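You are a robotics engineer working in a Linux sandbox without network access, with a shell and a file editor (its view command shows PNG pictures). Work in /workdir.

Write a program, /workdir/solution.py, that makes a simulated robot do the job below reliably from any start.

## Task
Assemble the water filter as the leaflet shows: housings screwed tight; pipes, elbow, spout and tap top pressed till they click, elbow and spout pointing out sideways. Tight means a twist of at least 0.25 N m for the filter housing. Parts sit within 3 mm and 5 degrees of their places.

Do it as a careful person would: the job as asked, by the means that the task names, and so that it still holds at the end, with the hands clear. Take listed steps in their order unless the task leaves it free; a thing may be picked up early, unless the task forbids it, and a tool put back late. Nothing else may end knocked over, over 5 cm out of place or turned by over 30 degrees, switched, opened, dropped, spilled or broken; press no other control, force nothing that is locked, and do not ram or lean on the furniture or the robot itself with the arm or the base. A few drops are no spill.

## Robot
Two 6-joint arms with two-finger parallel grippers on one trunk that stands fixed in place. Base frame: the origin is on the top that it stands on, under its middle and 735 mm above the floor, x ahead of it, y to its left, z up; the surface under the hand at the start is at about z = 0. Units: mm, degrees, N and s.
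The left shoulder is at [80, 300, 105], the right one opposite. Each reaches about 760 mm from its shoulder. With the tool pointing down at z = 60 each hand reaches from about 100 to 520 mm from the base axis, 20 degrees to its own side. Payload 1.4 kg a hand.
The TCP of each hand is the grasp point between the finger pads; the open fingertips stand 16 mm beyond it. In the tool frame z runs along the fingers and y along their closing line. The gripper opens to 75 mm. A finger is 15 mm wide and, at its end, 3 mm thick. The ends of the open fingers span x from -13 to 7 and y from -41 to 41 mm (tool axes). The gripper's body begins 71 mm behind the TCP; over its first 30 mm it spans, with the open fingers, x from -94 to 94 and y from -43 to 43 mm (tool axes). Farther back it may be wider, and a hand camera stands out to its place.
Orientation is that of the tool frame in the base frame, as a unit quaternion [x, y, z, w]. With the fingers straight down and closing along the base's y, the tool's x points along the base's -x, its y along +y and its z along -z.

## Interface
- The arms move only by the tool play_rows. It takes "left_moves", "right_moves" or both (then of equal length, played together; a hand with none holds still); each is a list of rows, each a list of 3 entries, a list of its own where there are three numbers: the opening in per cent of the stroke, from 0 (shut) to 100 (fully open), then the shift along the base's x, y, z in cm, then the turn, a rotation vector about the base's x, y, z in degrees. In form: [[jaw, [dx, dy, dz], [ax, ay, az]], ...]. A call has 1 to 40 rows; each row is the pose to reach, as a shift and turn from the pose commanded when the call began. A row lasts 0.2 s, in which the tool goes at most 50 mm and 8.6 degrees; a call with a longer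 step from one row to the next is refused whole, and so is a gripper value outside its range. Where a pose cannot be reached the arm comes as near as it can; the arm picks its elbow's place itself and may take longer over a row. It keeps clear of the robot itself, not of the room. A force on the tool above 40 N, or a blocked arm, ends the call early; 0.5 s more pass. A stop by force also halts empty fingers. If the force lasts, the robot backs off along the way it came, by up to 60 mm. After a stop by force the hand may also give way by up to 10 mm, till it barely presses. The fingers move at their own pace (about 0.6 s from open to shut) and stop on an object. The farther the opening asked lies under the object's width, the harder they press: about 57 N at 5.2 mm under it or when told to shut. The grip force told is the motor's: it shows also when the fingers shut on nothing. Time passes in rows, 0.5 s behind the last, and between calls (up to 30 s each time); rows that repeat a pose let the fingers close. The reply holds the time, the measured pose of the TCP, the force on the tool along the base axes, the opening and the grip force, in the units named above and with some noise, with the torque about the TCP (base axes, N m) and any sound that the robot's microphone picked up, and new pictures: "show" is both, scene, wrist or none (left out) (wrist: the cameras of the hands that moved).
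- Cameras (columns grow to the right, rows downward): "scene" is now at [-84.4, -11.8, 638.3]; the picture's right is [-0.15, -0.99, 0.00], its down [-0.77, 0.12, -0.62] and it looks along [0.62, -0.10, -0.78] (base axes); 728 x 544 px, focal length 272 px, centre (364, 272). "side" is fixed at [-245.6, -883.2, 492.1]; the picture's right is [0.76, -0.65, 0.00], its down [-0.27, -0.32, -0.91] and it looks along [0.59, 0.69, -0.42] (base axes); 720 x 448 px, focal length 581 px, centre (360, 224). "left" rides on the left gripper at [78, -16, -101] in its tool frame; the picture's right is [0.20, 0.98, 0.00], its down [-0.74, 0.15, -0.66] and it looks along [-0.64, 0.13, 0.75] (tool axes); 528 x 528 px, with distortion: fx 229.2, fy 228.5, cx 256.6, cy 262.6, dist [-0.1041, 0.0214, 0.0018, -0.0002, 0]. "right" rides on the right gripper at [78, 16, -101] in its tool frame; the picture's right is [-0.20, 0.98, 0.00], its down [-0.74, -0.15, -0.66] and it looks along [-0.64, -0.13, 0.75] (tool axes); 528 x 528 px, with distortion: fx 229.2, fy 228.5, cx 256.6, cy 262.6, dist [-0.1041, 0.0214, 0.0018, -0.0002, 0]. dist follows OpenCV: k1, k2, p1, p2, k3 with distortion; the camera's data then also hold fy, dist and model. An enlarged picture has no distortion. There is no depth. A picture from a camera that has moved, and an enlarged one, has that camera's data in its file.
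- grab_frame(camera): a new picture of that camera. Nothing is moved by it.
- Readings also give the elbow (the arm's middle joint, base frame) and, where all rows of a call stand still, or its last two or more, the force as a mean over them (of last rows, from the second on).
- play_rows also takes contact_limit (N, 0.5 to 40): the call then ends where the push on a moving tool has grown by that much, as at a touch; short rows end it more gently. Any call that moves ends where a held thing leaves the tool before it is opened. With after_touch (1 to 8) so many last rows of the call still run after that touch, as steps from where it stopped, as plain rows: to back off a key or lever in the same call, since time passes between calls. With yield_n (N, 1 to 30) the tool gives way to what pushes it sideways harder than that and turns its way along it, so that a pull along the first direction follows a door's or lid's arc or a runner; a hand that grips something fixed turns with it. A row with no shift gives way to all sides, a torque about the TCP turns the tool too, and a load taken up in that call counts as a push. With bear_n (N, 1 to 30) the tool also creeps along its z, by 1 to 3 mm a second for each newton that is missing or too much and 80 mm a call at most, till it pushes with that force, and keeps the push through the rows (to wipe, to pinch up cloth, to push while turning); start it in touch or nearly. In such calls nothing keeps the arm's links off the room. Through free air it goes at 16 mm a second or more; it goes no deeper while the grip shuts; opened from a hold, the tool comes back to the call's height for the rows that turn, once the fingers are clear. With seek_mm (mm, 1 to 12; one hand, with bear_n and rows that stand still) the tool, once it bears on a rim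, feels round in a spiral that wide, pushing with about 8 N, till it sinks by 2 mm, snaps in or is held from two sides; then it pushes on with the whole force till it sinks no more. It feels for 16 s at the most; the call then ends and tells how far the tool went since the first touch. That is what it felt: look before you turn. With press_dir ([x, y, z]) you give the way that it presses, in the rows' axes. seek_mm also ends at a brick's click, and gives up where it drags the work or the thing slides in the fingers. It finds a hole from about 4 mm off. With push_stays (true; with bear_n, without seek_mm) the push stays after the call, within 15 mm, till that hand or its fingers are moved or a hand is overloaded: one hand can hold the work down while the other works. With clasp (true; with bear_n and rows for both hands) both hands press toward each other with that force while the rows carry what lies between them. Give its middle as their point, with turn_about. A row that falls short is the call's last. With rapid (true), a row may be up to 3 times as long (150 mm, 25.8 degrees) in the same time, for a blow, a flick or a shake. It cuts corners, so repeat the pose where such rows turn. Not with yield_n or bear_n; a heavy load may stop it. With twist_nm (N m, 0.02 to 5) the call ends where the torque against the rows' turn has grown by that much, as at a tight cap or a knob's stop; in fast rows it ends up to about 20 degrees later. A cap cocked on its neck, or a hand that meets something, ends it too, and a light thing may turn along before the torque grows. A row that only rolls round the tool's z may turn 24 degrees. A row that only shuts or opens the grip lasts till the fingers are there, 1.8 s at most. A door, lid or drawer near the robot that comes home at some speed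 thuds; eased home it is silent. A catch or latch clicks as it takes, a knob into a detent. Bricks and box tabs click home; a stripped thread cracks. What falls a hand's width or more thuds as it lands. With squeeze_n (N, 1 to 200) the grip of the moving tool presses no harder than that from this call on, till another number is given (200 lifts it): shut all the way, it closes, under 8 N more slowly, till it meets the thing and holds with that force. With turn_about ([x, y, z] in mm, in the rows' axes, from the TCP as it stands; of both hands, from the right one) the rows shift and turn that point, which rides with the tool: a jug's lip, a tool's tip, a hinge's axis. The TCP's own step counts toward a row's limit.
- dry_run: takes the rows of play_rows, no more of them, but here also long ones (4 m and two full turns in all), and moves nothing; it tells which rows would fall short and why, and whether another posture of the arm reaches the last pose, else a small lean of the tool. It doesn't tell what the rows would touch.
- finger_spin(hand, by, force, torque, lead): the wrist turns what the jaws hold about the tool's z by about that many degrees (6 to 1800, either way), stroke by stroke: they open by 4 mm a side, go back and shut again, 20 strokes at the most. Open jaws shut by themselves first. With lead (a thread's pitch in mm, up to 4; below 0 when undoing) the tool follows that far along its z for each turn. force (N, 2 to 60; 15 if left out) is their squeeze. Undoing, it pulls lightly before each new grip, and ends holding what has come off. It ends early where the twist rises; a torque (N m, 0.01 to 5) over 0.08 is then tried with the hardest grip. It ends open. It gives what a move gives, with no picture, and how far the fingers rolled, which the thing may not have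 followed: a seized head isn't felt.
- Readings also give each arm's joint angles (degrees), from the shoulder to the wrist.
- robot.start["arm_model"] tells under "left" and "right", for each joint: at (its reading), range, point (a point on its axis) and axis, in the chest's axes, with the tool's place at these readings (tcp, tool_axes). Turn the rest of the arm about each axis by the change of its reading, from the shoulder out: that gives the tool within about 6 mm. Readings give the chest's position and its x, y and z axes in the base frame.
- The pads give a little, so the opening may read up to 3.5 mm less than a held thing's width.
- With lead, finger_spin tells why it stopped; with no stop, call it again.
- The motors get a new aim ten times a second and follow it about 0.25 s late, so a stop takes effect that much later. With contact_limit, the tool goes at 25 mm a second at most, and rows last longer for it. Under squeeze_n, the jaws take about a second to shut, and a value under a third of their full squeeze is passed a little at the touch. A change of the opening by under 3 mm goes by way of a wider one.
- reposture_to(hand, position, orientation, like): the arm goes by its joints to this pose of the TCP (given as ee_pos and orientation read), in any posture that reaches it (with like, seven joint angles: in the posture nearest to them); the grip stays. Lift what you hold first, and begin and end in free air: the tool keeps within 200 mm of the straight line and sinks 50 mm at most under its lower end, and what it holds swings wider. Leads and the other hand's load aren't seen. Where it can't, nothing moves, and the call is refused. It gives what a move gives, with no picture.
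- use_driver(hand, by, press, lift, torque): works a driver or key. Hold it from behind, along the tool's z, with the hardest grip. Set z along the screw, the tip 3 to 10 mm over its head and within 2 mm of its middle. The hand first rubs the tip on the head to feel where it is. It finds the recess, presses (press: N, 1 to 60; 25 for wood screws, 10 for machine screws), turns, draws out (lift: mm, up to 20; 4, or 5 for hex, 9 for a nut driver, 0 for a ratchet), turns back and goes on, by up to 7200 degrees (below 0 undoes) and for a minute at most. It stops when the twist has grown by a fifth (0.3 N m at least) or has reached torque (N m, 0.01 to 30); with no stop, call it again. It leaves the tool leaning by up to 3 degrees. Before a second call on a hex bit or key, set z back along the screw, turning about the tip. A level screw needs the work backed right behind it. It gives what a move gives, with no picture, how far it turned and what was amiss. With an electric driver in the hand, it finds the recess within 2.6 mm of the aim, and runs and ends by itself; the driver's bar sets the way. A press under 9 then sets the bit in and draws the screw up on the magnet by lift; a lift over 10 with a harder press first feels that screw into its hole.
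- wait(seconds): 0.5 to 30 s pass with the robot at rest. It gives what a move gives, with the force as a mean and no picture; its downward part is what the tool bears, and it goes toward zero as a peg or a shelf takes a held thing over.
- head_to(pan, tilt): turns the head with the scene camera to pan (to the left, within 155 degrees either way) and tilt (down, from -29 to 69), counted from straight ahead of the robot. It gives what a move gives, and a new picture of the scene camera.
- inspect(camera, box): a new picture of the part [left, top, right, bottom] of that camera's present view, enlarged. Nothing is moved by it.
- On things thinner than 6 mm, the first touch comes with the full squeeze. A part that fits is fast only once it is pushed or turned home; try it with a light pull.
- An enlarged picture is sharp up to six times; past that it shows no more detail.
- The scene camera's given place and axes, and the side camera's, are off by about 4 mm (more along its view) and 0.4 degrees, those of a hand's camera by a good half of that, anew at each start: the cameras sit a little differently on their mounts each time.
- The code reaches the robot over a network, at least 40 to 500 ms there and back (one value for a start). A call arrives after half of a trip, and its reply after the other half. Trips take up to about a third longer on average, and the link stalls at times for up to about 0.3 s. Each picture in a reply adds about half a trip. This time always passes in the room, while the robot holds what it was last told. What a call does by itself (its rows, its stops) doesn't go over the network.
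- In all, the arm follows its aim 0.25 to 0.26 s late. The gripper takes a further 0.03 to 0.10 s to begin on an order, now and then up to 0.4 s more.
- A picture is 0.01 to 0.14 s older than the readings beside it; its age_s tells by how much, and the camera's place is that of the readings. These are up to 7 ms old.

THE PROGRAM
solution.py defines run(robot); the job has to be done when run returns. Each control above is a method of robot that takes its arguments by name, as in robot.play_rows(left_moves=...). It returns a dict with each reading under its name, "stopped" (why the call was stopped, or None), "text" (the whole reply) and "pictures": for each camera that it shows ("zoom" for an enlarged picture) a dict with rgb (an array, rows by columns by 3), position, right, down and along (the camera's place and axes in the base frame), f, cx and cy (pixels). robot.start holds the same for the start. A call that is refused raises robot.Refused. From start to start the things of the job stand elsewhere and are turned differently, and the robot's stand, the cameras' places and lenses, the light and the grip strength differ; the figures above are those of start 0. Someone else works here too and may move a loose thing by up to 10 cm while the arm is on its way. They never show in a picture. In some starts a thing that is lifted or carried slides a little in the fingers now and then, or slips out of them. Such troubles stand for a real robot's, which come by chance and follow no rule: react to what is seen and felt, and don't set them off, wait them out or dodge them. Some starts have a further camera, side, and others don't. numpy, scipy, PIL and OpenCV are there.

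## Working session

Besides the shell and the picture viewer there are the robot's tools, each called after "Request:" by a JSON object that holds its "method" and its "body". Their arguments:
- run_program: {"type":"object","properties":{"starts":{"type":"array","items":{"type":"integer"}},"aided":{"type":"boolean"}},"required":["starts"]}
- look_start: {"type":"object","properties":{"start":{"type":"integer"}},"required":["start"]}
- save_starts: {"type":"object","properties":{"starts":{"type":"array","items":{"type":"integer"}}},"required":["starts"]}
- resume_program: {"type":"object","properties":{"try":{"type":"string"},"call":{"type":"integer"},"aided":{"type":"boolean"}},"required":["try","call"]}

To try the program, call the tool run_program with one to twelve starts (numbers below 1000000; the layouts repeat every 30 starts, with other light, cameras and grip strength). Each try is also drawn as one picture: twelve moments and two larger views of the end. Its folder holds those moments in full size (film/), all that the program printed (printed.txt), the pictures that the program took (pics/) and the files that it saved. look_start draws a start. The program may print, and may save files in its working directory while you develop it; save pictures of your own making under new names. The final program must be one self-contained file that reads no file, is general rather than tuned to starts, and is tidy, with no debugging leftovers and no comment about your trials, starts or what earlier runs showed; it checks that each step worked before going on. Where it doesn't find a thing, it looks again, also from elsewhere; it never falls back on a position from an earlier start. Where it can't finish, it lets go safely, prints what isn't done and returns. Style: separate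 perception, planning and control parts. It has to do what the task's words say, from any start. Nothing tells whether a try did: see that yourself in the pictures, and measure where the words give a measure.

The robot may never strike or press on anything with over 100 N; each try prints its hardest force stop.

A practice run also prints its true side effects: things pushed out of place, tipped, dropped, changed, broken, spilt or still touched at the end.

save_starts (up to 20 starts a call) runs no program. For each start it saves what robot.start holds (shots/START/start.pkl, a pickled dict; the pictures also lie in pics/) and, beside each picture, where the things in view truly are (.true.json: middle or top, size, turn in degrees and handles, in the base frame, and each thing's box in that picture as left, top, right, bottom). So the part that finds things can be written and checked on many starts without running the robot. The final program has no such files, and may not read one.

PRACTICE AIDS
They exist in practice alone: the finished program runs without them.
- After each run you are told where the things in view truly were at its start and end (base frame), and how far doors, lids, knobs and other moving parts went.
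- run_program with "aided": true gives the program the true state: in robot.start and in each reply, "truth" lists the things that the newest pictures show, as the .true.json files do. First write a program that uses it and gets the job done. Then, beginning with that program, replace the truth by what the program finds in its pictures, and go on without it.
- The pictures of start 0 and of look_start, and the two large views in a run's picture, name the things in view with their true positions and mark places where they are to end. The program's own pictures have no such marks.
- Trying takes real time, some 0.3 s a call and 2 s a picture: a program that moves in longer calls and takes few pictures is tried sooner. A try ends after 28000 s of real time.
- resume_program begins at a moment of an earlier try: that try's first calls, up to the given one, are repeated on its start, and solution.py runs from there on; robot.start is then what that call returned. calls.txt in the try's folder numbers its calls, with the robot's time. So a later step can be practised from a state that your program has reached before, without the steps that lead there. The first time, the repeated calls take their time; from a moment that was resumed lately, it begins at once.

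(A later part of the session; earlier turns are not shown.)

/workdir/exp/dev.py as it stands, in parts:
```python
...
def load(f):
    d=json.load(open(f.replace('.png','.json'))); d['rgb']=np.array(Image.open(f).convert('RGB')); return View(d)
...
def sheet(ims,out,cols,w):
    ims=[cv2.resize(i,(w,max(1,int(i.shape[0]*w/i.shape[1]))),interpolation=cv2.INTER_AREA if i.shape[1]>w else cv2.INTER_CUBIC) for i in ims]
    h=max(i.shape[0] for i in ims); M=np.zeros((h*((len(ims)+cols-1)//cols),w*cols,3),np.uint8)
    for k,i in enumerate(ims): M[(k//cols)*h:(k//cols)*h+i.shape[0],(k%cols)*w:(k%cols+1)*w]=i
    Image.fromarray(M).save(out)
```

```bash
cd /workdir && cat src/s30_vision.py exp/dev.py exp/e4.py exp/e1.py
```

```text
from s25_catalogue import *  #DEV

# ======================================================================================
# PERCEPTION, LOW LEVEL: pictures, their edges and colours, and fitting shapes to them.
# ======================================================================================

BINS = 8


def ramp(value, low, high):
    return np.clip((value - low) / (high - low), 0.0, 1.0)


class View:
    """One picture with its camera. T (camera to world) may be replaced by a better estimate."""

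    def __init__(self, picture, white=(1.0, 1.0, 1.0)):
        self.rgb = np.ascontiguousarray(picture["rgb"])
        u, _, vt = np.linalg.svd(np.stack([picture["right"], picture["down"], picture["along"]], 1))
        self.told = pose(u @ vt, picture["position"])
        self.T = self.told.copy()
        self.f = np.array([picture["f"], picture.get("fy", picture["f"])], float)
        self.centre = np.array([picture["cx"], picture["cy"]], float) - 0.5
        self.dist = np.asarray(picture.get("dist", np.zeros(5)), float)
        self.size = np.array(self.rgb.shape[1::-1])
        self.white = np.asarray(white, np.float32)
        self.screens, self.blur = [], 1.0
        self._made = {}

    @property
    def eye(self):
        return self.T[:3, 3]

    def halved(self):
        """The same view with half as many pixels each way."""
        half = copy.copy(self)
        half.size, half.f, half.centre, half._made = self.size // 2, self.f / 2, (self.centre - 0.5) / 2, {}
        half.rgb = cv2.resize(self.rgb[:half.size[1] * 2, :half.size[0] * 2], tuple(half.size.tolist()),
                              interpolation=cv2.INTER_AREA)
        half.blur = 0.6
        return half

    def project(self, points):
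        c = (points - self.T[:3, 3]) @ self.T[:3, :3]
        p = c[..., :2] / np.maximum(c[..., 2:], 1e-3)
        if self.dist.any():
            p = np.clip(p, -50.0, 50.0)
            k1, k2, p1, p2, _ = self.dist
            x, y = p[..., 0], p[..., 1]
            r2 = x * x + y * y
            scale = 1 + r2 * (k1 + k2 * r2)
            p = np.stack([x * scale + 2 * p1 * x * y + p2 * (r2 + 2 * x * x),
                          y * scale + 2 * p2 * x * y + p1 * (r2 + 2 * y * y)], -1)
        return p * self.f + self.centre

    def rays(self, pixels):
        p = (np.asarray(pixels, float).reshape(-1, 2) - self.centre) / self.f
        if self.dist.any():
            p = cv2.undistortPoints(p[:, None], np.eye(3), self.dist)[:, 0]
        return unit(np.c_[p, np.ones(len(p))]) @ self.T[:3, :3].T

    def on_plane(self, pixels, height):
        rays = self.rays(pixels)
        return self.eye + rays * ((height - self.eye[2]) / np.minimum(rays[:, 2], -1e-3))[:, None]

    def pixel_size(self, point):
        """Millimetres per pixel at a point."""
        return max((point - self.eye) @ self.T[:3, 2], 20.0) / self.f[0]

    def inside(self, pixels, border=2):
        return ((pixels > border) & (pixels < self.size - 1 - border)).all(-1)

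    def hidden(self, points, screens=()):
        """Which points are behind the robot (self.screens) or behind further solids."""
        out = np.zeros(len(points), bool)
        for screen in list(self.screens) + list(screens):
            out |= screen.hide(points, self.eye)
        return out

    def covered(self, solids, grow=2):
        """The mask of the pixels in which solids appear."""
        mask = np.zeros(self.rgb.shape[:2], np.uint8)
        for hull in (hull for solid in solids for hull in solid.hulls()):
            if ((hull - self.eye) @ self.T[:3, 2]).min() > 5.0:
                cv2.fillConvexPoly(mask, cv2.convexHull(self.project(hull).clip(-9e3, 9e3).round().astype(np.int32)), 1)
        return cv2.dilate(mask, np.ones((2 * grow + 1,) * 2, np.uint8)) > 0

    def made(self, key, make):
        if key not in self._made:
            self._made[key] = make()
        return self._made[key]

    def release(self):
        self._made = {}

    def colours(self):
        return self.made("colours", lambda: cv2.GaussianBlur(self.rgb.astype(np.float32), (0, 0), self.blur) / self.white)

    def gradients(self):
        def make():
            colours = self.colours()
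            scale = 0.125 / math.sqrt(3) / (cv2.blur(colours, (7, 7)) + 14.0)
            vivid = (2.0 * np.eye(3) - 1.0 / 3.0).astype(np.float32)
            return tuple(cv2.transform(cv2.Sobel(colours, cv2.CV_32F, dx, 1 - dx) * scale, vivid) for dx in (1, 0))
        return self.made("gradients", make)

    def tint(self, tint):
        return self.made(("tint", tint), lambda: tint_likeness(self.colours(), tint))

    def edge_maps(self, spread):
        """For each direction of the normal, how strong an edge lies within spread pixels."""
        def crests():
            gx, gy = self.gradients()
            xx, yy, xy = (cv2.GaussianBlur(cv2.transform(p, np.ones((1, 3), np.float32)), (0, 0), 1.0)
                          for p in (gx * gx, gy * gy, gx * gy))
            size, twice = cv2.cartToPolar(xx - yy, 2 * xy)
            strength = np.sqrt(size)
            nx, ny = cv2.polarToCart(np.full_like(twice, 1.5), twice / 2)
            x, y = np.meshgrid(*(np.arange(n, dtype=np.float32) for n in self.size))
            beside = np.maximum(*(cv2.remap(strength, x + s * nx, y + s * ny, cv2.INTER_LINEAR) for s in (1, -1)))
            return np.where(strength >= beside, saturate(strength), 0.0).astype(np.float32), twice

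        def make():
            strength, twice = self.made("crests", crests)
            disc = cv2.getStructuringElement(cv2.MORPH_ELLIPSE, (2 * spread + 1,) * 2)
            maps = np.empty((BINS,) + strength.shape, np.uint8)
            for k in range(BINS):
                match = strength * ramp(np.cos(twice - np.float32(2 * math.pi * k / BINS)), 0.55, 0.88)
                maps[k] = cv2.blur(cv2.dilate((255 * match).astype(np.uint8), disc), (spread + 1 | 1,) * 2)
            return maps
        return self.made(("edges", spread), make)


def saturate(strength):
    """Edge contrast (log brightness per pixel) as a share from 0 to 1."""
    square = np.maximum(strength - 0.004, 0.0) ** 2
    return square / (square + 0.016 ** 2)


def tint_likeness(colours, tint):
    """How well white-balanced colours (..., 3) suit a tint, from 0 to 1."""
    r, g, b = (colours[..., k] + 4.0 for k in range(3))
    if tint == RED:
        return ramp(r / np.maximum(g, b), 1.45, 2.0) * ramp(g / b, 1.75, 1.4)
    if tint == GREEN:
        return ramp(g / np.maximum(r, b), 1.15, 1.45)
    if tint == BLUE:
        return ramp(b / r, 1.35, 1.9) * ramp(b / g, 1.1, 1.3)
    if tint == ORANGE:
        return ramp(r / g, 1.35, 1.6) * ramp(g / b, 1.4, 1.8)
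    if tint in (ANY, CHROME):
        return np.ones_like(r)
    neutral = ramp(r / b, 1.42, 1.22) * ramp(b / r, 1.6, 1.3) * ramp(g / np.maximum(r, b), 1.25, 1.1)
    if tint == WHITE:
        return neutral * ramp(g, 35.0, 70.0)
    if tint == BLACK:
        return neutral * ramp(g, 95.0, 60.0)
    return neutral


def sample(image, pixels):
    pixels = pixels.astype(np.float32)
    return cv2.remap(image, pixels[..., 0], pixels[..., 1], cv2.INTER_LINEAR, borderMode=cv2.BORDER_REPLICATE)


class Outline:
    """The visible edge points of a shape in a view."""

    def __init__(self, view, shape, T, screens=(), spacing=5.0):
        size = view.pixel_size(apply(T, shape.middle))
        step = 2.0 ** (round(2 * math.log2(np.clip(spacing * size, 0.7, 8.0))) / 2)
        local, tangents, outward, tints, bounds = shape.outline(apply(inverse(T), view.eye), step)
        points, R = apply(T, local), T[:3, :3]
        around = view.project(points[:, None] + 0.1 * np.r_[np.zeros((1, 3)), np.eye(3)])
        pixels, slopes = around[:, 0], (around[:, 1:] - around[:, :1]) / 0.1
        along = np.einsum("nk,nkj->nj", tangents @ R.T, slopes)
        normals = unit(np.c_[along[:, 1], -along[:, 0]])
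        pull = np.einsum("nkj,nj->nk", slopes, normals)
        flip = np.where(np.sum(pull * (outward @ R.T), 1) < 0, -1.0, 1.0)[:, None]
        weights = np.clip(norm(along) * size, 0.15, 1.0)
        keep = view.inside(pixels) & ((points - view.eye) @ view.T[:3, 2] > 10.0)
        keep[keep] = ~view.hidden(points[keep] + 1.5 * unit(view.eye - points[keep]), screens)
        self.view, self.size, self.share = view, size, weights[keep].sum() / max(weights.sum(), 1e-6)
        self.local, self.points, self.pixels = local[keep], points[keep], pixels[keep]
        self.normals, self.pull = (normals * flip)[keep], (pull * flip)[keep]
        self.tints, self.bounds, self.weights = tints[keep], bounds[keep], weights[keep]

    def __len__(self):
        return len(self.pixels)

    def edges(self, span):
        """Edge crests along each normal within span pixels: offsets and how far they can be trusted."""
        shiny = (self.tints == CHROME) & self.bounds
        beyond = 3 + round(2.5 / self.size) if shiny.any() else 0
        steps, count = np.arange(-span - 1, span + 2 + beyond), 2 * span + 1
        pixels = self.pixels[:, None] + steps[:, None] * self.normals[:, None]
        gx, gy = (sample(g, pixels) for g in self.view.gradients())
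        nx, ny = (self.normals[:, k, None, None].astype(np.float32) for k in (0, 1))
        across, along = norm(gx * nx + gy * ny), norm(gx * ny - gy * nx)
        before, here, after = (across[:, k:k + count] for k in range(3))
        crest = (here > before) & (here >= after)
        offsets = steps[1:count + 1] + crest * (after - before) / np.maximum(2 * (2 * here - before - after), 1e-9)
        trust = crest * saturate(here) * ramp(along[:, 1:count + 1] / (here + 1e-9), 0.9, 0.4)
        if beyond:
            # Chrome is full of mirrored edges: its true border has a calm background beside it.
            unrest = np.max([across[shiny, k:k + count] for k in range(4, beyond + 3)], 0)
            trust[shiny] *= 0.15 + 0.85 * ramp(unrest / (here[shiny] + 0.01), 1.1, 0.45)
        tints = set(self.tints.tolist()) - {ANY, CHROME}
        if tints:
            colours = sample(self.view.colours(), pixels[:, 1:count + 1] - 2.0 * self.normals[:, None])
            for tint in tints:
                rows = self.tints == tint
                trust[rows] *= 0.15 + 0.85 * tint_likeness(colours[rows], tint)
        return offsets, trust

    def support(self, slack=1.5):
        """For each point, how well an edge of the picture runs through it."""
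        if not len(self):
            return np.zeros(0)
        offsets, trust = self.edges(int(2 * slack) + 1)
        return (trust * np.exp(-0.5 * (offsets / slack) ** 2)).max(1)

    def score(self, slack=1.5):
        weights = self.weights * np.where(self.bounds, 1.0, 0.5)
        return float(weights @ self.support(slack) / (weights.sum() + 3.0))

    def search(self, shifts, maps):
        """The score on a view's edge maps for each shift (pixels) of the whole outline."""
        if not len(self):
            return np.zeros(len(shifts))
        bins = np.round(np.arctan2(self.normals[:, 1], self.normals[:, 0]) / math.pi * BINS).astype(np.int32) % BINS
        width, height = self.view.size
        x, y = (np.round(self.pixels[:, k]).astype(np.int32) + np.round(shifts[:, k, None]).astype(np.int32)
                for k in (0, 1))
        found = maps.reshape(-1)[(bins * height + y.clip(0, height - 1)) * width + x.clip(0, width - 1)]
        found[(x < 0) | (x >= width) | (y < 0) | (y >= height)] = 60
        weights = (self.weights * np.where(self.bounds, 1.0, 0.5)).astype(np.float32)
        return found @ weights / (255 * (weights.sum() + 3.0))


def information(shift_mm, turn_deg, axes=np.eye(3)):
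    """Inverse covariance of a pose step from standard deviations along and about the given axes."""
    out = np.zeros((6, 6))
    out[:3, :3] = axes @ np.diag(np.broadcast_to(shift_mm, 3).astype(float) ** -2) @ axes.T
    out[3:, 3:] = axes @ np.diag((np.broadcast_to(turn_deg, 3) * DEG) ** -2) @ axes.T
    return out


def fit_pose(T, outlines_at, expected, firmness, widths=(6.0, 3.0, 1.5, 1.0)):
    """Moves the pose T till the outlines that it gives lie on edges, held toward the expected pose.
    Returns the pose and the information that the pictures gave."""
    gained = np.zeros((6, 6))
    for width in widths:
        terms = []
        for outline in outlines_at(T):
            if len(outline) > 3:
                slopes = np.c_[outline.pull, np.cross(outline.points - T[:3, 3], outline.pull)]
                terms.append((slopes, outline.weights) + outline.edges(int(2.5 * width) + 2))
        if not terms:
            break
        slopes, weights, offsets, trust = (np.concatenate(v) for v in zip(*terms))
        rows, columns = np.nonzero(trust > 0.02)
        offsets, trust = offsets[rows, columns], trust[rows, columns]
        step, away = np.zeros(6), difference(T, expected)
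        for sigma in width * np.array([1.0, 1.0, 0.8, 0.8, 0.65, 0.65]):
            belief = trust * np.exp(-0.5 * ((offsets - (slopes @ step)[rows]) / sigma) ** 2)
            total = np.bincount(rows, belief, len(slopes))
            aim = np.bincount(rows, belief * offsets, len(slopes)) / (total + 1e-9)
            weighted = slopes.T * (weights * total / (total + 0.15) / (2.0 * sigma) ** 2)
            gained = weighted @ slopes
            step = np.linalg.solve(gained + firmness, weighted @ aim - firmness @ away)
        T = nudged(T, step)
    return T, gained
import sys; sys.path.insert(0,'/workdir/src')
import json, pickle, glob
from s30_vision import *
from PIL import Image
def load(f):
    d=json.load(open(f.replace('.png','.json'))); d['rgb']=np.array(Image.open(f).convert('RGB')); return View(d)
def draw(view,outlines,scale=1,box=None,img=None):
    im=cv2.resize(view.rgb,None,fx=scale,fy=scale,interpolation=cv2.INTER_CUBIC) if img is None else img
    for o in outlines:
        s=o.support()
        for p,v in zip(o.pixels,s):
            cv2.circle(im,tuple(np.round(((p+.5)*scale-.5)*8).astype(int).tolist()),8,(0,255,0) if v>.4 else (255,0,255),-1,cv2.LINE_AA,3)
    if box is not None:
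        b=(np.array(box)*scale).astype(int).clip(0); im=im[b[1]:b[3],b[0]:b[2]]
    return im
def sheet(ims,out,cols,w):
    ims=[cv2.resize(i,(w,max(1,int(i.shape[0]*w/i.shape[1]))),interpolation=cv2.INTER_AREA if i.shape[1]>w else cv2.INTER_CUBIC) for i in ims]
    h=max(i.shape[0] for i in ims); M=np.zeros((h*((len(ims)+cols-1)//cols),w*cols,3),np.uint8)
    for k,i in enumerate(ims): M[(k//cols)*h:(k//cols)*h+i.shape[0],(k%cols)*w:(k%cols+1)*w]=i
    Image.fromarray(M).save(out)
import sys; sys.path.insert(0,'/workdir/exp')
from dev import *
from e1 import Arm, rows_for
def run(robot):
    np.set_printoptions(suppress=True,linewidth=200)
    F=open('out.txt','w'); P=lambda *a:print(*a,file=F,flush=True)
    arms={h:Arm(robot,h) for h in HANDS}; log={}
    for h,a in arms.items():
        q=solve_joints(h,a.cmd)[0]; q[1]=-20*DEG; a.goq(q,hold=0); a.goq(np.array([0,-35,65,50,0,0])*DEG,hold=0)
        robot.reposture_to(hand=h,position=a.cmd[:3,3].tolist(),orientation=Rotation.from_matrix(a.cmd[:3,:3]).as_quat().tolist())
    r=robot.head_to(pan=0,tilt=52); v=View(r['pictures']['scene']); log['wide']=r['pictures']['scene']; log['r']={k:x for k,x in r.items() if k!='pictures'}
    ys=np.arange(-800,800,5.); y,x=np.meshgrid(ys,np.arange(225,500,5.)); c=sample(v.colours(),v.project(np.stack([x,y,x*0+12],-1)))
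    t=np.percentile(np.log((c[...,0]+5)/(c[...,2]+5)),70,axis=0); yb=ys[np.convolve(t-t.min(),np.ones(180),'same').argmax()]; P(yb); log['yb']=yb; log['tiles']=[]
    for yr in (470,157,-157,-470):
        r=robot.head_to(pan=float(np.degrees(np.arctan2(yb+yr,430))*.7),tilt=50); v=View(r['pictures']['scene'])
        for x in (225,480):
            u=v.project(np.array([(x+a,yb+yr+b,z) for a in(-150,150) for b in (-185,185) for z in(0,50)])); lo,hi=u.min(0).clip(0),np.minimum(u.max(0),v.size)
            z=robot.inspect(camera='scene',box=[int(lo[0]),int(lo[1]),int(hi[0]),int(hi[1])])['pictures']['zoom']; log['tiles'].append(z); P(lo,hi,z['rgb'].shape,z['f'])
    pickle.dump(log,open('log.pkl','wb'))
    if abs(yb-100)>30 : return
    h='right'; a=arms[h]; rng=np.random.default_rng(1); qm=lambda:solve_joints(h,pose_from_reading(a.r,h))[0]
    W=np.array([.5,.65,.8,.5,.5,.6])*DEG
    def play(qs): 
        ps=[forward(h,q) for q in qs]; a.r=robot.play_rows(right_moves=rows_for(a.cmd,ps,100)); a.cmd=ps[-1]
    for q0 in ([30,5,95,50,0,0],[40,25,75,45,30,50]):
        q0=np.array(q0)*DEG; a.goq(q0)
        for mode in ('ramp8','ramp4','dith'):
          for k in range(6):
            qg=q0+rng.normal(size=6)*1.2*DEG; s=np.array([1,1,-1,1,1,1])*(1 if k%2 else -1)
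            if mode=='dith': play([qg+s*W*k for k in (0,2.4,2.4,-2,-2,1.65,1.65,-1.4,-1.4,1.2,1.2,-1,-1,.8,-.4,0)])
            else:
                n=int(mode[4:]); play([qg-s*(W+.7*DEG)]*3+[qg+s*(W-.8*DEG*(1-t)**1.5) for t in np.linspace(0,1,n)])
            P(mode,((qm()-qg)*s/DEG).round(2),difference(pose_from_reading(a.r,h),forward(h,qg))[:3].round(1),a.r['right_wrist_force'])
import sys; sys.path.insert(0,'/workdir/src')
from s10_geometry import *
import pickle, os
def rows_for(T0, poses, jaw):
    out=[]
    for T in poses:
        d=difference(T,T0); out.append([jaw,(d[:3]/10).tolist(),(d[3:]/DEG).tolist()])
    return out
class Arm:
    def __init__(s,robot,hand):
        s.robot,s.hand=robot,hand; s.r=robot.start; s.cmd=pose_from_reading(s.r,hand); s.jaw=100
    def goq(s,q1,hold=2,**kw):
        q0=solve_joints(s.hand,s.cmd)[0]
        n=2
        while True:
            P=forward(s.hand,q0+(q1-q0)*np.linspace(0,1,n)[:,None])
            d=np.array([difference(P[i+1],P[i]) for i in range(n-1)])
            if norm(d[:,:3]).max()<45 and norm(d[:,3:]).max()<8*DEG: break
            n+=1
        P=list(P[1:])+[P[-1]]*hold
        s.r=s.robot.play_rows(**{s.hand+'_moves':rows_for(s.cmd,P,s.jaw)},**kw); s.cmd=P[-1]
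        return s.r
    def go(s,T,**kw): return s.goq(solve_joints(s.hand,T)[0],**kw)
def run(robot):
    t0=time.time(); print('cwd',os.getcwd(),t0,os.cpu_count())
    rng=np.random.default_rng(1); log=[]
    base=[t for t in robot.start['truth'] if t['name']=='filter base'][0]; B=np.array(base['centre'])
    arms={h:Arm(robot,h) for h in HANDS}
    for h in HANDS:
        a=arms[h]; q=solve_joints(h,a.cmd)[0]; q[1]=-10*DEG;q[2]=80*DEG;q[3]=70*DEG; a.goq(q); q[0]=(60 if h=='left' else -60)*DEG; q[4:]=0; a.goq(q); a.park=q
    for h in HANDS:
        a=arms[h]; C=inverse(pose_from_reading(robot.start,h))@pose(np.stack([robot.start['pictures'][h][k] for k in('right','down','along')],1),robot.start['pictures'][h]['position'])
        q=a.park.copy(); q[0]=(-30 if h=='left' else 45)*DEG; a.goq(q)
        k=0
        while k<24:
            q=rng.uniform([-1.5,-.7,.6,-1.,-.9,-1.9],[1.5,1.1,2.4,1.45,.9,1.9]); T=forward(h,q); c=T@C
            if solve_joints(h,T)[1]<.06 or T[2,3]<165 or c[2,3]<185 or T[2,3]>330 or T[0,3]>450 or T[0,3]<150 or T[2,2]>-.1: continue
            v=apply(inverse(c),B)
            if v[2]<0 or abs(v[0]/v[2])>.35 or not -.7<v[1]/v[2]<-.05 or v[2]>380: continue
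            q0=solve_joints(h,a.cmd)[0]; P=forward(h,q0+(q-q0)*np.linspace(0,1,20)[:,None])
            if P[:,2,3].min()<160 or (P@C)[:,2,3].min()<175 or P[:,0,3].max()>470: continue
            t1=time.time(); r=a.goq(q,show='wrist'); k+=1
            m=pose_from_reading(r,h); d=difference(m,a.cmd)
            print(h,np.round(q/DEG),'err',np.round(d[:3],1),np.round(d[3:]/DEG,1),'dq',np.round((solve_joints(h,m)[0]-q)/DEG,2),r[h+'_wrist_force'],round(time.time()-t1,2),r['time'],r['stopped'])
            log.append((h,q,{k:v for k,v in r.items()}))
        print(r['text'])
        a.goq(np.r_[q[0],a.park[1:]]); a.goq(a.park)
    t1=time.time(); r=robot.inspect(camera='scene',box=[300,200,420,290]); print('inspect',time.time()-t1)
    pickle.dump(log,open('log.pkl','wb'))
    print('total',time.time()-t0, time.time())
```

```bash
cd /workdir && cat exp/kinfit.py exp/kin3.py exp/e2.py exp/e3.py; ls runs v; ls runs/008_start0 runs/008_start0/pics | head -50; cat shots/0/pics/000_scene.true.json | head -c 1500
```

```text
from dev import *
from scipy.optimize import least_squares
D=pickle.load(open('exp/basefit.pkl','rb'))
MASS=[(1,(0,0,132),1.3),(2,(-50,0,130),1.0),(3,(0,0,50),.45),(4,(0,0,10),.4),(5,(0,0,80),.7)]
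def torque(h,q):
    F=link_frames(h,q); t=np.zeros(6)
    for l,c,m in MASS:
        p=apply(F[l],np.array(c,float))
        for j in range(l+1): t[j]+=np.cross(p-F[j][:3,3],[0,0,-9.81*m])@F[j][:3,JOINT_AXES[j]]/1000
    return t
def fit(data,use,show=False):
    names=dict(off=6,cam=6,foot=6,flex=6,lash=6,lag=6,gain=6,tip=3)
    idx={};n=0
    for k in use: idx[k]=slice(n,n+names[k]); n+=names[k]
    def model(x,d,pre):
        h=d[1]; q,tq,lag,C=pre; g=lambda k:x[idx[k]] if k in idx else np.zeros(names[k])
        qq=q+DEG*(g('off')+g('flex')*tq+g('lash')*np.tanh(tq/.05)+g('lag')*lag+g('gain')*(q-np.array([0,0,1.6,1,0,0])))
        T=forward(h,qq)@nudged(np.eye(4),np.r_[g('tip'),0,0,0])@C@nudged(np.eye(4),g('cam')*[1,1,1,DEG*.1,DEG*.1,DEG*.1])
        F=pose(position=ARM_FOOT[h]); return F@nudged(np.eye(4),g('foot')*[1,1,1,DEG*.3,DEG*.3,DEG*.3])@inverse(F)@T
    pres=[]
    for d in data:
        M=pose_from_reading(d[5],d[1]); q=joints_from_reading(d[1],d[5][d[1]+'_joint angles']); pres.append((q,torque(d[1],q),np.clip((d[8]-q)/DEG,-1,1),inverse(forward(d[1],q))@d[4]))
    C=np.mean([p[3] for p in pres],0); u,_,vt=np.linalg.svd(C[:3,:3]); C[:3,:3]=u@vt; pres=[p[:3]+(C,) for p in pres]
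    def err(x): return np.array([difference(model(x,d,p)@inverse(d[3])@d[2],d[2]) for d,p in zip(data,pres)])
    f=lambda x:np.r_[(err(x)*[1,1,1,1/(.3*DEG),1/(.3*DEG),1/(.3*DEG)]).ravel(),x/3]
    s=least_squares(f,np.zeros(n),loss='soft_l1'); e=err(s.x)
    print('   ',' '.join(use).ljust(28),'med pos',np.median(norm(e[:,:3])).round(2),'p85',np.percentile(norm(e[:,:3]),85).round(2),'rot',(np.median(norm(e[:,3:]))/DEG).round(2),' '.join(f'{k}{s.x[idx[k]].round(2)}' for k in use) if show else '')
if __name__=='__main__':
  np.set_printoptions(suppress=True,linewidth=250)
  for run,h in (('004_start1','left'),('004_start1','right'),('004_start8','left'),('004_start8','right')):
    data=[d for d in D if d[0]==run and d[1]==h and d[6]>.5]
    e=np.array([difference(d[3]@inverse(d[4])@pose_from_reading(d[5],h),pose_from_reading(d[5],h)) for d in data])
    print(run,h,len(data),'tcp err',np.percentile(norm(e[:,:3]),[10,50,90]).round(1),(np.percentile(norm(e[:,3:]),[10,50,90])/DEG).round(1))
    for use in (['off'],['off','cam'],['off','cam','foot'],['off','cam','flex'],['off','cam','lash'],['off','cam','lag'],['off','cam','gain']): fit(data,use,use==['off','cam'])
    fit(data,['off','cam','foot','flex','lash','lag','gain'],True)
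from kinfit import *
np.set_printoptions(suppress=True,linewidth=250)
def fit2(data,use,show=False):
    names=dict(off=(6,1.2),cam=(3,2),camr=(3,.25),foot=(3,5),footr=(3,1),flex=(6,.5),lash=(6,.4),lag=(6,.3),gain=(6,.6),gain2=(6,.6),link=(15,1),skew=(15,.2),btilt=(2,1))
    idx={};n=0
    for k in use: idx[k]=slice(n,n+names[k][0]); n+=names[k][0]
    h=data[0][1]; Q=np.array([joints_from_reading(h,d[5][h+'_joint angles']) for d in data]); Q=np.array([solve_joints(h,pose_from_reading(d[5],h))[0] for d in data])
    TQ=np.array([torque(h,q) for q in Q]); LAG=np.clip((np.array([d[8] for d in data])-Q)/DEG,-1,1)
    Cs=inverse(forward(h,Q))@np.array([d[4] for d in data]); C=Cs.mean(0); u,_,vt=np.linalg.svd(C[:3,:3]); C[:3,:3]=u@vt
    M=np.array([d[3] for d in data]); B=data[0][2]
    def err(x):
        g=lambda k:x[idx[k]]*names[k][1] if k in idx else np.zeros(names[k][0])
        dq=Q-np.array([0,0,1.6,1,0,0]); q=Q+DEG*(g('off')+g('flex')*(TQ-TQ.mean(0)*[0,1,1,0,0,0])+g('lash')*np.tanh(TQ/.05)*[0,0,0,1,1,0]+g('lag')*LAG+g('gain')*np.sin(dq)+g('gain2')*(1-np.cos(dq)))
        T=pose(position=ARM_FOOT[h])@nudged(np.eye(4),np.r_[g('foot'),g('footr')*DEG])@turn(2,q[:,0])
        for k in range(1,6): T=T@nudged(pose(position=LINKS[k-1]),np.r_[g('link')[3*k-3:3*k],g('skew')[3*k-3:3*k]*DEG])@turn(JOINT_AXES[k],q[:,k])
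        T=T@pose(position=WRIST_TO_TCP)@nudged(C,np.r_[g('cam'),g('camr')*DEG]); A=T@inverse(M)@nudged(B,np.r_[0,0,0,g('btilt')*DEG,0])
        return np.c_[A[:,:3,3]-B[:3,3],log_rotation(A[:,:3,:3]@B[:3,:3].T)]
    Ws=np.array([np.linalg.cholesky(np.linalg.inv(np.linalg.inv(d[7]+np.eye(6)*1e-3)+np.diag([.5,.5,.5,.15*DEG,.15*DEG,.15*DEG])**2)).T for d in data])
    f=lambda x:np.r_[(Ws@err(x)[...,None]).ravel(),x]
    s=least_squares(f,np.zeros(n),loss='soft_l1',f_scale=2); e=err(s.x); ev=s.cost+.5*np.linalg.slogdet(s.jac.T@s.jac)[1]
    if show: print('   ',np.median(norm(e[:,:3])).round(2),' '.join(f'{k}{(s.x[idx[k]]*names[k][1]).round(2)}' for k in use if k not in('link','skew','camr')))
    return ev
sets=[[d for d in D if d[0]==run and d[1]==h and d[6]>.5] for run,h in (('004_start1','left'),('004_start1','right'),('004_start8','left'),('004_start8','right'),('004_start14','right'))]
core='off cam camr flex lash lag gain'.split()
for extra in ('','foot','foot footr','foot btilt','gain2','foot footr gain2','foot footr link','foot footr skew','link skew','btilt','btilt gain2','foot footr btilt gain2 link skew'):
    ev=[fit2(d,core+extra.split()) for d in sets]; print(extra.ljust(34),np.round(ev),round(sum(ev)))
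for d in sets: fit2(d,core+'foot footr btilt gain2'.split(),True)
import sys; sys.path.insert(0,'/workdir/exp')
from dev import *
from e1 import Arm
def run(robot):
    rng=np.random.default_rng(2); log=[]
    truth=robot.start['truth']
    arms={h:Arm(robot,h) for h in HANDS}
    def settle(a,q,**kw): return a.goq(q,**kw)
    for h in HANDS:
        a=arms[h]; q=solve_joints(h,a.cmd)[0]; q[1]=-10*DEG;q[2]=80*DEG;q[3]=70*DEG; a.goq(q); q[0]=(20 if h=='left' else -30)*DEG; q[4:]=0; a.goq(q); a.park=q
    T=[(t['name'],np.array(t['centre']),max(t['size'])) for t in truth]
    B=T[0][1]
    if B[1]==102:
        tg={'left':[T[i] for i in (0,0,0,2,5,8,3,6,13,14)]+[('baseL',B+[0,80,5],170)]*2+[('holder',np.array([262,300,18]),40)],
            'right':[T[i] for i in (0,0,1,10,15,4)]+[('baseR',B+[0,-80,5],170)]*2+[('elbow',np.array([226,22,12]),45),('spout',np.array([385,-150,25]),190),('tap',np.array([455,-243,22]),35),('bigholder',np.array([440,-140,25]),40)]}
    else:
        tg={'left':[t for t in T if t[0] in('filter housing','grey top guide') and t[1][2]<40],'right':[t for t in T if t[0] in ('blue link pipe','chrome trim ring')]}
    for h in HANDS:
        a=arms[h]; C=inverse(pose_from_reading(robot.start,h))@View(robot.start['pictures'][h]).told
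        for name,P,size in tg[h]:
          dirs=[]
          for rep in range(1 if name.startswith(('base','filter base')) else 2):
            Q=rng.uniform([-1.5,-.7,.6,-1.,-.9,-1.9],[1.5,1.1,2.4,1.45,.9,1.9],(60000,6)); Ts=forward(h,Q); c=Ts@C; v=apply(inverse(c),P)
            ok=(solve_joints(h,Ts)[1]>.07)&(Ts[:,2,3]>160)&(c[:,2,3]>175)&(Ts[:,0,3]<440)&(c[:,0,3]>170)&(Ts[:,0,3]>170)&(Ts[:,2,2]<-.2)&(v[:,2]>0)&(abs(v[:,0]/v[:,2])<.3)&(v[:,1]/v[:,2]<-.25)&(v[:,1]/v[:,2]>-.65)&(norm(v)<330)&(abs(Ts[:,1,3])<600)
            for d in dirs: ok&=angle_between(c[:,:3,3]-P,d)>35*DEG
            q0=solve_joints(h,a.cmd)[0]; got=None
            for i in np.nonzero(ok)[0][np.argsort(norm(Q[ok]-q0))]:
                Pp=forward(h,q0+(Q[i]-q0)*np.linspace(0,1,20)[:,None])
                if Pp[:,2,3].min()>155 and (Pp@C)[:,2,3].min()>170 and Pp[:,0,3].max()<460 and (Pp@C)[1:,0,3].min()>120: got=i; break
            if got is None: continue
            dirs.append(c[got,:3,3]-P); r=a.goq(Q[got]); u=v[got,:2]/v[got,2]; u=u*229*(1-.1*u@u)+[257,263]
            w=max(44,229*size/norm(v[got])*.62+22); u=u.clip(w,528-w)
            z=robot.inspect(camera=h,box=[int(u[0]-w),int(u[1]-w),int(u[0]+w),int(u[1]+w)])
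            log.append((name,h,P,z['pictures']['zoom'],{k:x for k,x in r.items() if k!='pictures'}))
        q=solve_joints(h,a.cmd)[0]; a.goq(np.r_[q[0],a.park[1:]]); a.goq(a.park)
    if B[1]==102:
        a=arms['right']; S=View(robot.start['pictures']['side'])
        for q,jaw in (([0,10,95,75,0,0],100),([0,10,95,75,0,-90],100),([0,10,95,75,0,-90],0),([0,10,95,75,0,90],50)):
            a.jaw=jaw; r=a.goq(np.array(q)*DEG,hold=5,show='wrist'); log.append(('fingers','right',None,r['pictures']['right'],{k:x for k,x in r.items() if k!='pictures'}))
            u=S.project(apply(a.cmd,[0,0,-110])); z=robot.inspect(camera='side',box=[int(u[0]-150),int(u[1]-100),int(u[0]+150),int(u[1]+100)])
            log.append(('gripper','right',None,z['pictures']['zoom'],{k:x for k,x in r.items() if k!='pictures'}))
        r=robot.dry_run(right_moves=[[100,[0,0,5],[0,0,0]],[100,[0,0,30],[0,0,0]]]); print(r)
    pickle.dump(log,open('log.pkl','wb')); print(len(log))
import sys; sys.path.insert(0,'/workdir/exp')
from dev import *
from e1 import Arm, rows_for
def run(robot):
    np.set_printoptions(suppress=True,linewidth=200)
    F=open('out.txt','w'); P=lambda *a:print(*a,file=F,flush=True)
    rng=np.random.default_rng(2); log=[]; keep=lambda r:{k:x for k,x in r.items() if k!='pictures'}
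    arms={h:Arm(robot,h) for h in HANDS}; h='right'; a=arms[h]
    q=solve_joints(h,a.cmd)[0]; q[1]=-10*DEG;q[2]=80*DEG;q[3]=70*DEG; a.goq(q)
    S=View(robot.start['pictures']['scene'])
    for axis,sgn,jaw in ((1,1,100),(1,-1,100),(0,1,100),(0,-1,100),(0,1,0),(2,-1,100)):
        Q=rng.uniform([0,-.7,.4,-1.45,-1.2,-1.9],[1.2,.9,2.4,1.45,1.2,1.9],(300000,6)); Ts=forward(h,Q); c=apply(Ts,np.array([0,0,-40.]))
        ok=(solve_joints(h,Ts)[1]>.07)&(Ts[:,2,3]>230)&(Ts[:,0,3]<430)&(Ts[:,0,3]>150)&(Ts[:,1,3]>-200)&(Ts[:,1,3]<200)&(Ts[:,2,3]<480)&(apply(Ts,np.array([78,0,-101.]))[:,2]>200)
        cost=angle_between(Ts[:,:3,axis]*sgn,S.eye-c)+~ok*9; i=cost.argmin()
        if cost[i]>.3: P('none',axis,sgn,cost[i]); continue
        a.jaw=jaw; r=a.goq(Q[i],hold=5); u=S.project(apply(a.cmd,[-20,0,-70])); w=min(200,130/S.pixel_size(c[i])); u=u.clip([w*1.33+1,w+1],[727-w*1.33,543-w])
        z=robot.inspect(camera='scene',box=[int(u[0]-w*1.33),max(0,int(u[1]-w)),int(u[0]+w*1.33),int(u[1]+w)]); log.append(('g',z['pictures']['zoom'],keep(r),Q[i])); P(axis,sgn,cost[i]/DEG)
    down=turn(1,math.pi)
    a.jaw=100; a.goq(np.array([30,-10,90,70,0,0])*DEG)
    T=shift(240,-150,140)@turn(2,50*DEG)@down; a.go(T)
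    for jaw in (100,60,25,0):
        a.jaw=jaw; r=a.go(T,hold=5); z=robot.inspect(camera='right',box=[150,150,380,380]); log.append(('f',z['pictures']['zoom'],keep(r),None))
    # fine positioning
    qm=lambda:solve_joints(h,pose_from_reading(a.r,h))[0]
    W=np.array([.45,.6,.65,.55,.55,.55])*DEG
    for trial in range(5):
        goal=nudged(T,rng.normal(size=6)*[8,8,8,.03,.03,.03]); qg=solve_joints(h,goal)[0]; out=[]; qc=qg.copy(); s=np.zeros(6)
        for it in range(4):
            e=qg-qm(); s1=np.where(abs(e)>.05*DEG,np.sign(e),s)
            qc=qg+W*s1 if it==0 else qc+e*(abs(e)>.05*DEG)+W*(s1-s); s=s1
            a.goq(qc,hold=1); d=difference(pose_from_reading(a.r,h),goal); out.append(round(norm(d[:3]),1)); P('  ',((qm()-qg)/DEG).round(2),((qc-qm())/DEG).round(2),a.r['time'])
        m=qm(); a.r=robot.wait(seconds=3); P('inverse',out,'creep',((qm()-m)/DEG).round(2))
    for trial in range(4):
        goal=nudged(T,rng.normal(size=6)*[8,8,8,.03,.03,.03]); qg=solve_joints(h,goal)[0]
        ps=[forward(h,qg+np.array([1,1,-1,1,1,1])*W*k) for k in (0,2.2,2.2,-1.7,-1.7,1.3,1.3,-1,-1,.6,-.3,0)]
        a.r=robot.play_rows(right_moves=rows_for(a.cmd,ps,0)); a.cmd=ps[-1]; P('dither',((qm()-qg)/DEG).round(2),difference(pose_from_reading(a.r,h),goal)[:3].round(1),a.r['right_wrist_force'])
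    # pressing on the table
    for tilt in (0,30):
        x=(150,-130) if tilt==0 else (175,-80)
        T=shift(*x,60)@turn(2,60*DEG)@turn(1,-tilt*DEG)@down; a.go(lifted(T,[0,0,80])); a.go(T)
        for z in (30,20,15,10,5,0,-8,-16,-24,20):
            T=T.copy(); T[2,3]=z; r=a.go(T,hold=3); d=difference(pose_from_reading(r,h),T)
            P(tilt,z,np.round(r['right_ee_pos'],1),(d[3:]/DEG).round(1),((solve_joints(h,T)[0]-qm())/DEG).round(2),r.get('right_mean force'),r['right_ft_torque'],r['stopped']); log.append(('p',None,keep(r),solve_joints(h,T)[0]))
            if r['stopped']: break
        T[2,3]=40; a.go(T)
        r=robot.play_rows(right_moves=[[0,[0,0,-.5*k],[0,0,0]] for k in range(1,11)],contact_limit=4); P([l for l in r['text'].split('\n') if not l.startswith(('left','chest','head'))], r['stopped'], [k for k in r if not k.startswith('left')])
        r=robot.play_rows(right_moves=[[0,[0,0,0],[0,0,0]]]*10,bear_n=15,press_dir=[0,0,-1]); P([l for l in r['text'].split('\n') if not l.startswith(('left','chest','head'))], r['stopped'])
        r=robot.play_rows(right_moves=[[0,[0,0,0],[0,0,0]]]*3); P(r['right_ee_pos'],r['right_wrist_force'],r['time'])
        r=robot.play_rows(right_moves=[[0,[0,0,4],[0,0,0]]]*2); P(r['right_ee_pos'],r['right_orientation'],r['right_wrist_force'],r['time'])
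        T[2,3]=60; r=robot.reposture_to(hand=h,position=T[:3,3].tolist(),orientation=Rotation.from_matrix(T[:3,:3]).as_quat().tolist()); a.cmd=T; a.r=r; P('reposture',difference(pose_from_reading(r,h),T).round(2),r['time']); a.go(lifted(T,[0,0,80]))
    pickle.dump(log,open('log.pkl','wb'))
runs:
002_start1
003_start1
004_start1
004_start14
004_start8
005_start1
005_start16
005_start19
006_start1
007_start1
008_start0
008_start1
008_start2
008_start3
008_start4
008_start5
008_start6
008_start7
008_start8
008_start9

v:
a.png
b.png
g0.png
g1.png
g2.png
g3.png
g4.png
runs/008_start0:
calls.txt
film
film.png
log.pkl
out.txt
pics
printed.txt
solution.py

runs/008_start0/pics:
000_left.json
000_left.png
000_right.json
000_right.png
000_scene.json
000_scene.png
000_side.json
000_side.png
008_scene.json
008_scene.png
009_scene.json
009_scene.png
010_zoom.json
010_zoom.png
011_zoom.json
011_zoom.png
012_scene.json
012_scene.png
013_zoom.json
013_zoom.png
014_zoom.json
014_zoom.png
015_scene.json
015_scene.png
016_zoom.json
016_zoom.png
017_zoom.json
017_zoom.png
018_scene.json
018_scene.png
019_zoom.json
019_zoom.png
020_zoom.json
020_zoom.png
{"time_s": 0.0, "things": [{"name": "filter base", "centre": [315.0, -148.0, 41.0], "size": [330.0, 140.0, 61.0], "yaw": 166.0, "tilt": 1, "foot_top_z": [8.0, 74.0], "box": [360, 245, 421, 357]}, {"name": "red seal ring", "centre": [270.0, -323.0, 23.0], "size": [59.0, 59.0, 5.0], "yaw": -90.0, "tilt": 0, "foot_top_z": [20.0, 25.0], "box": [449, 291, 472, 311]}, {"name": "white sediment cartridge", "centre": [452.0, 213.0, 62.0], "size": [36.0, 36.0, 100.0], "yaw": 124.0, "tilt": 0, "foot_top_z": [12.0, 112.0], "box": [244, 246, 268, 279]}, {"name": "grey top guide", "centre": [196.0, 301.0, 11.0], "size": [32.0, 32.0, 23.0], "yaw": -64.0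, "tilt": 40, "foot_top_z": [-12.0, 35.0], "box": [205, 356, 221, 372]}, {"name": "red seal ring", "centre": [270.0, -408.0, 23.0], "size": [59.0, 59.0, 5.0], "yaw": -90.0, "tilt": 0, "foot_top_z": [20.0, 25.0], "box": [479, 288, 490, 305]}, {"name": "black carbon cartridge", "centre": [175.0, 109.0, 50.0], "size": [36.0, 36.0, 100.0], "yaw": -141.0, "tilt": 0, "foot_top_z": [0.0, 100.0], "box": [280, 337, 306, 370]}, {"name": "grey top guide", "centre": [228.0, 382.0, 12.0], "size": [32.0, 32.0, 23.0], "yaw": -88.0, "tilt": 0, "foot_top_z": [0.0, 23.0], "box": [175, 348, 189, 362]}, {"name": "red seal ring", "centre": [270.0, -493.0, 23.0], "size": [59.0, 59.0, 5.0], "yaw": -90.0, "tilt": 0, "foot_top_z": [20.0, 25.0]}, {"name": "orange resin cartridge", "centre": [164.0, 183.0, 18.0], "size": [36.0, 36.0, 100.0], "yaw": -91.0, "tilt": 90, "
```

View /workdir/start0/pics/000_scene.png

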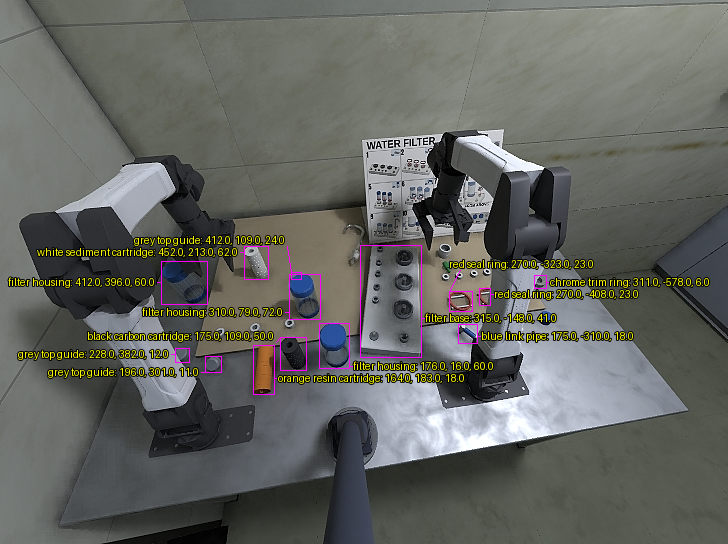

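View /workdir/start0/pics/000_side.png

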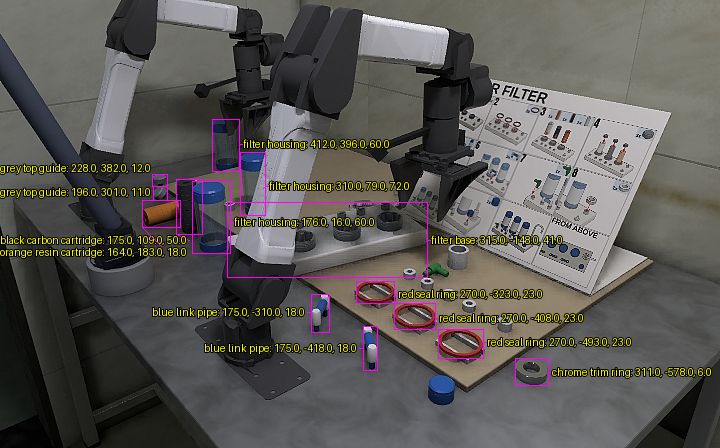

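```bash
cd /workdir && cat > /tmp/a.py <<'EOF'
import sys; sys.path.insert(0,'/workdir/exp')
from dev import *
L=pickle.load(open('runs/008_start0/log.pkl','rb'))
t=[x['rgb'] for x in L['tiles']]
sheet([t[i] for i in (1,3,5,7,0,2,4,6)],'v/a.png',4,500)
print([ (x['rgb'].shape,round(x['f'])) for x in L['tiles']])
EOF
python3 /tmp/a.py; cat runs/008_start0/printed.txt | head -20
```

```text
[((544, 728, 3), 1021), ((544, 728, 3), 1357), ((544, 728, 3), 1088), ((544, 728, 3), 1415), ((544, 728, 3), 980), ((544, 728, 3), 1348), ((544, 728, 3), 1203), ((544, 728, 3), 1446)]
```

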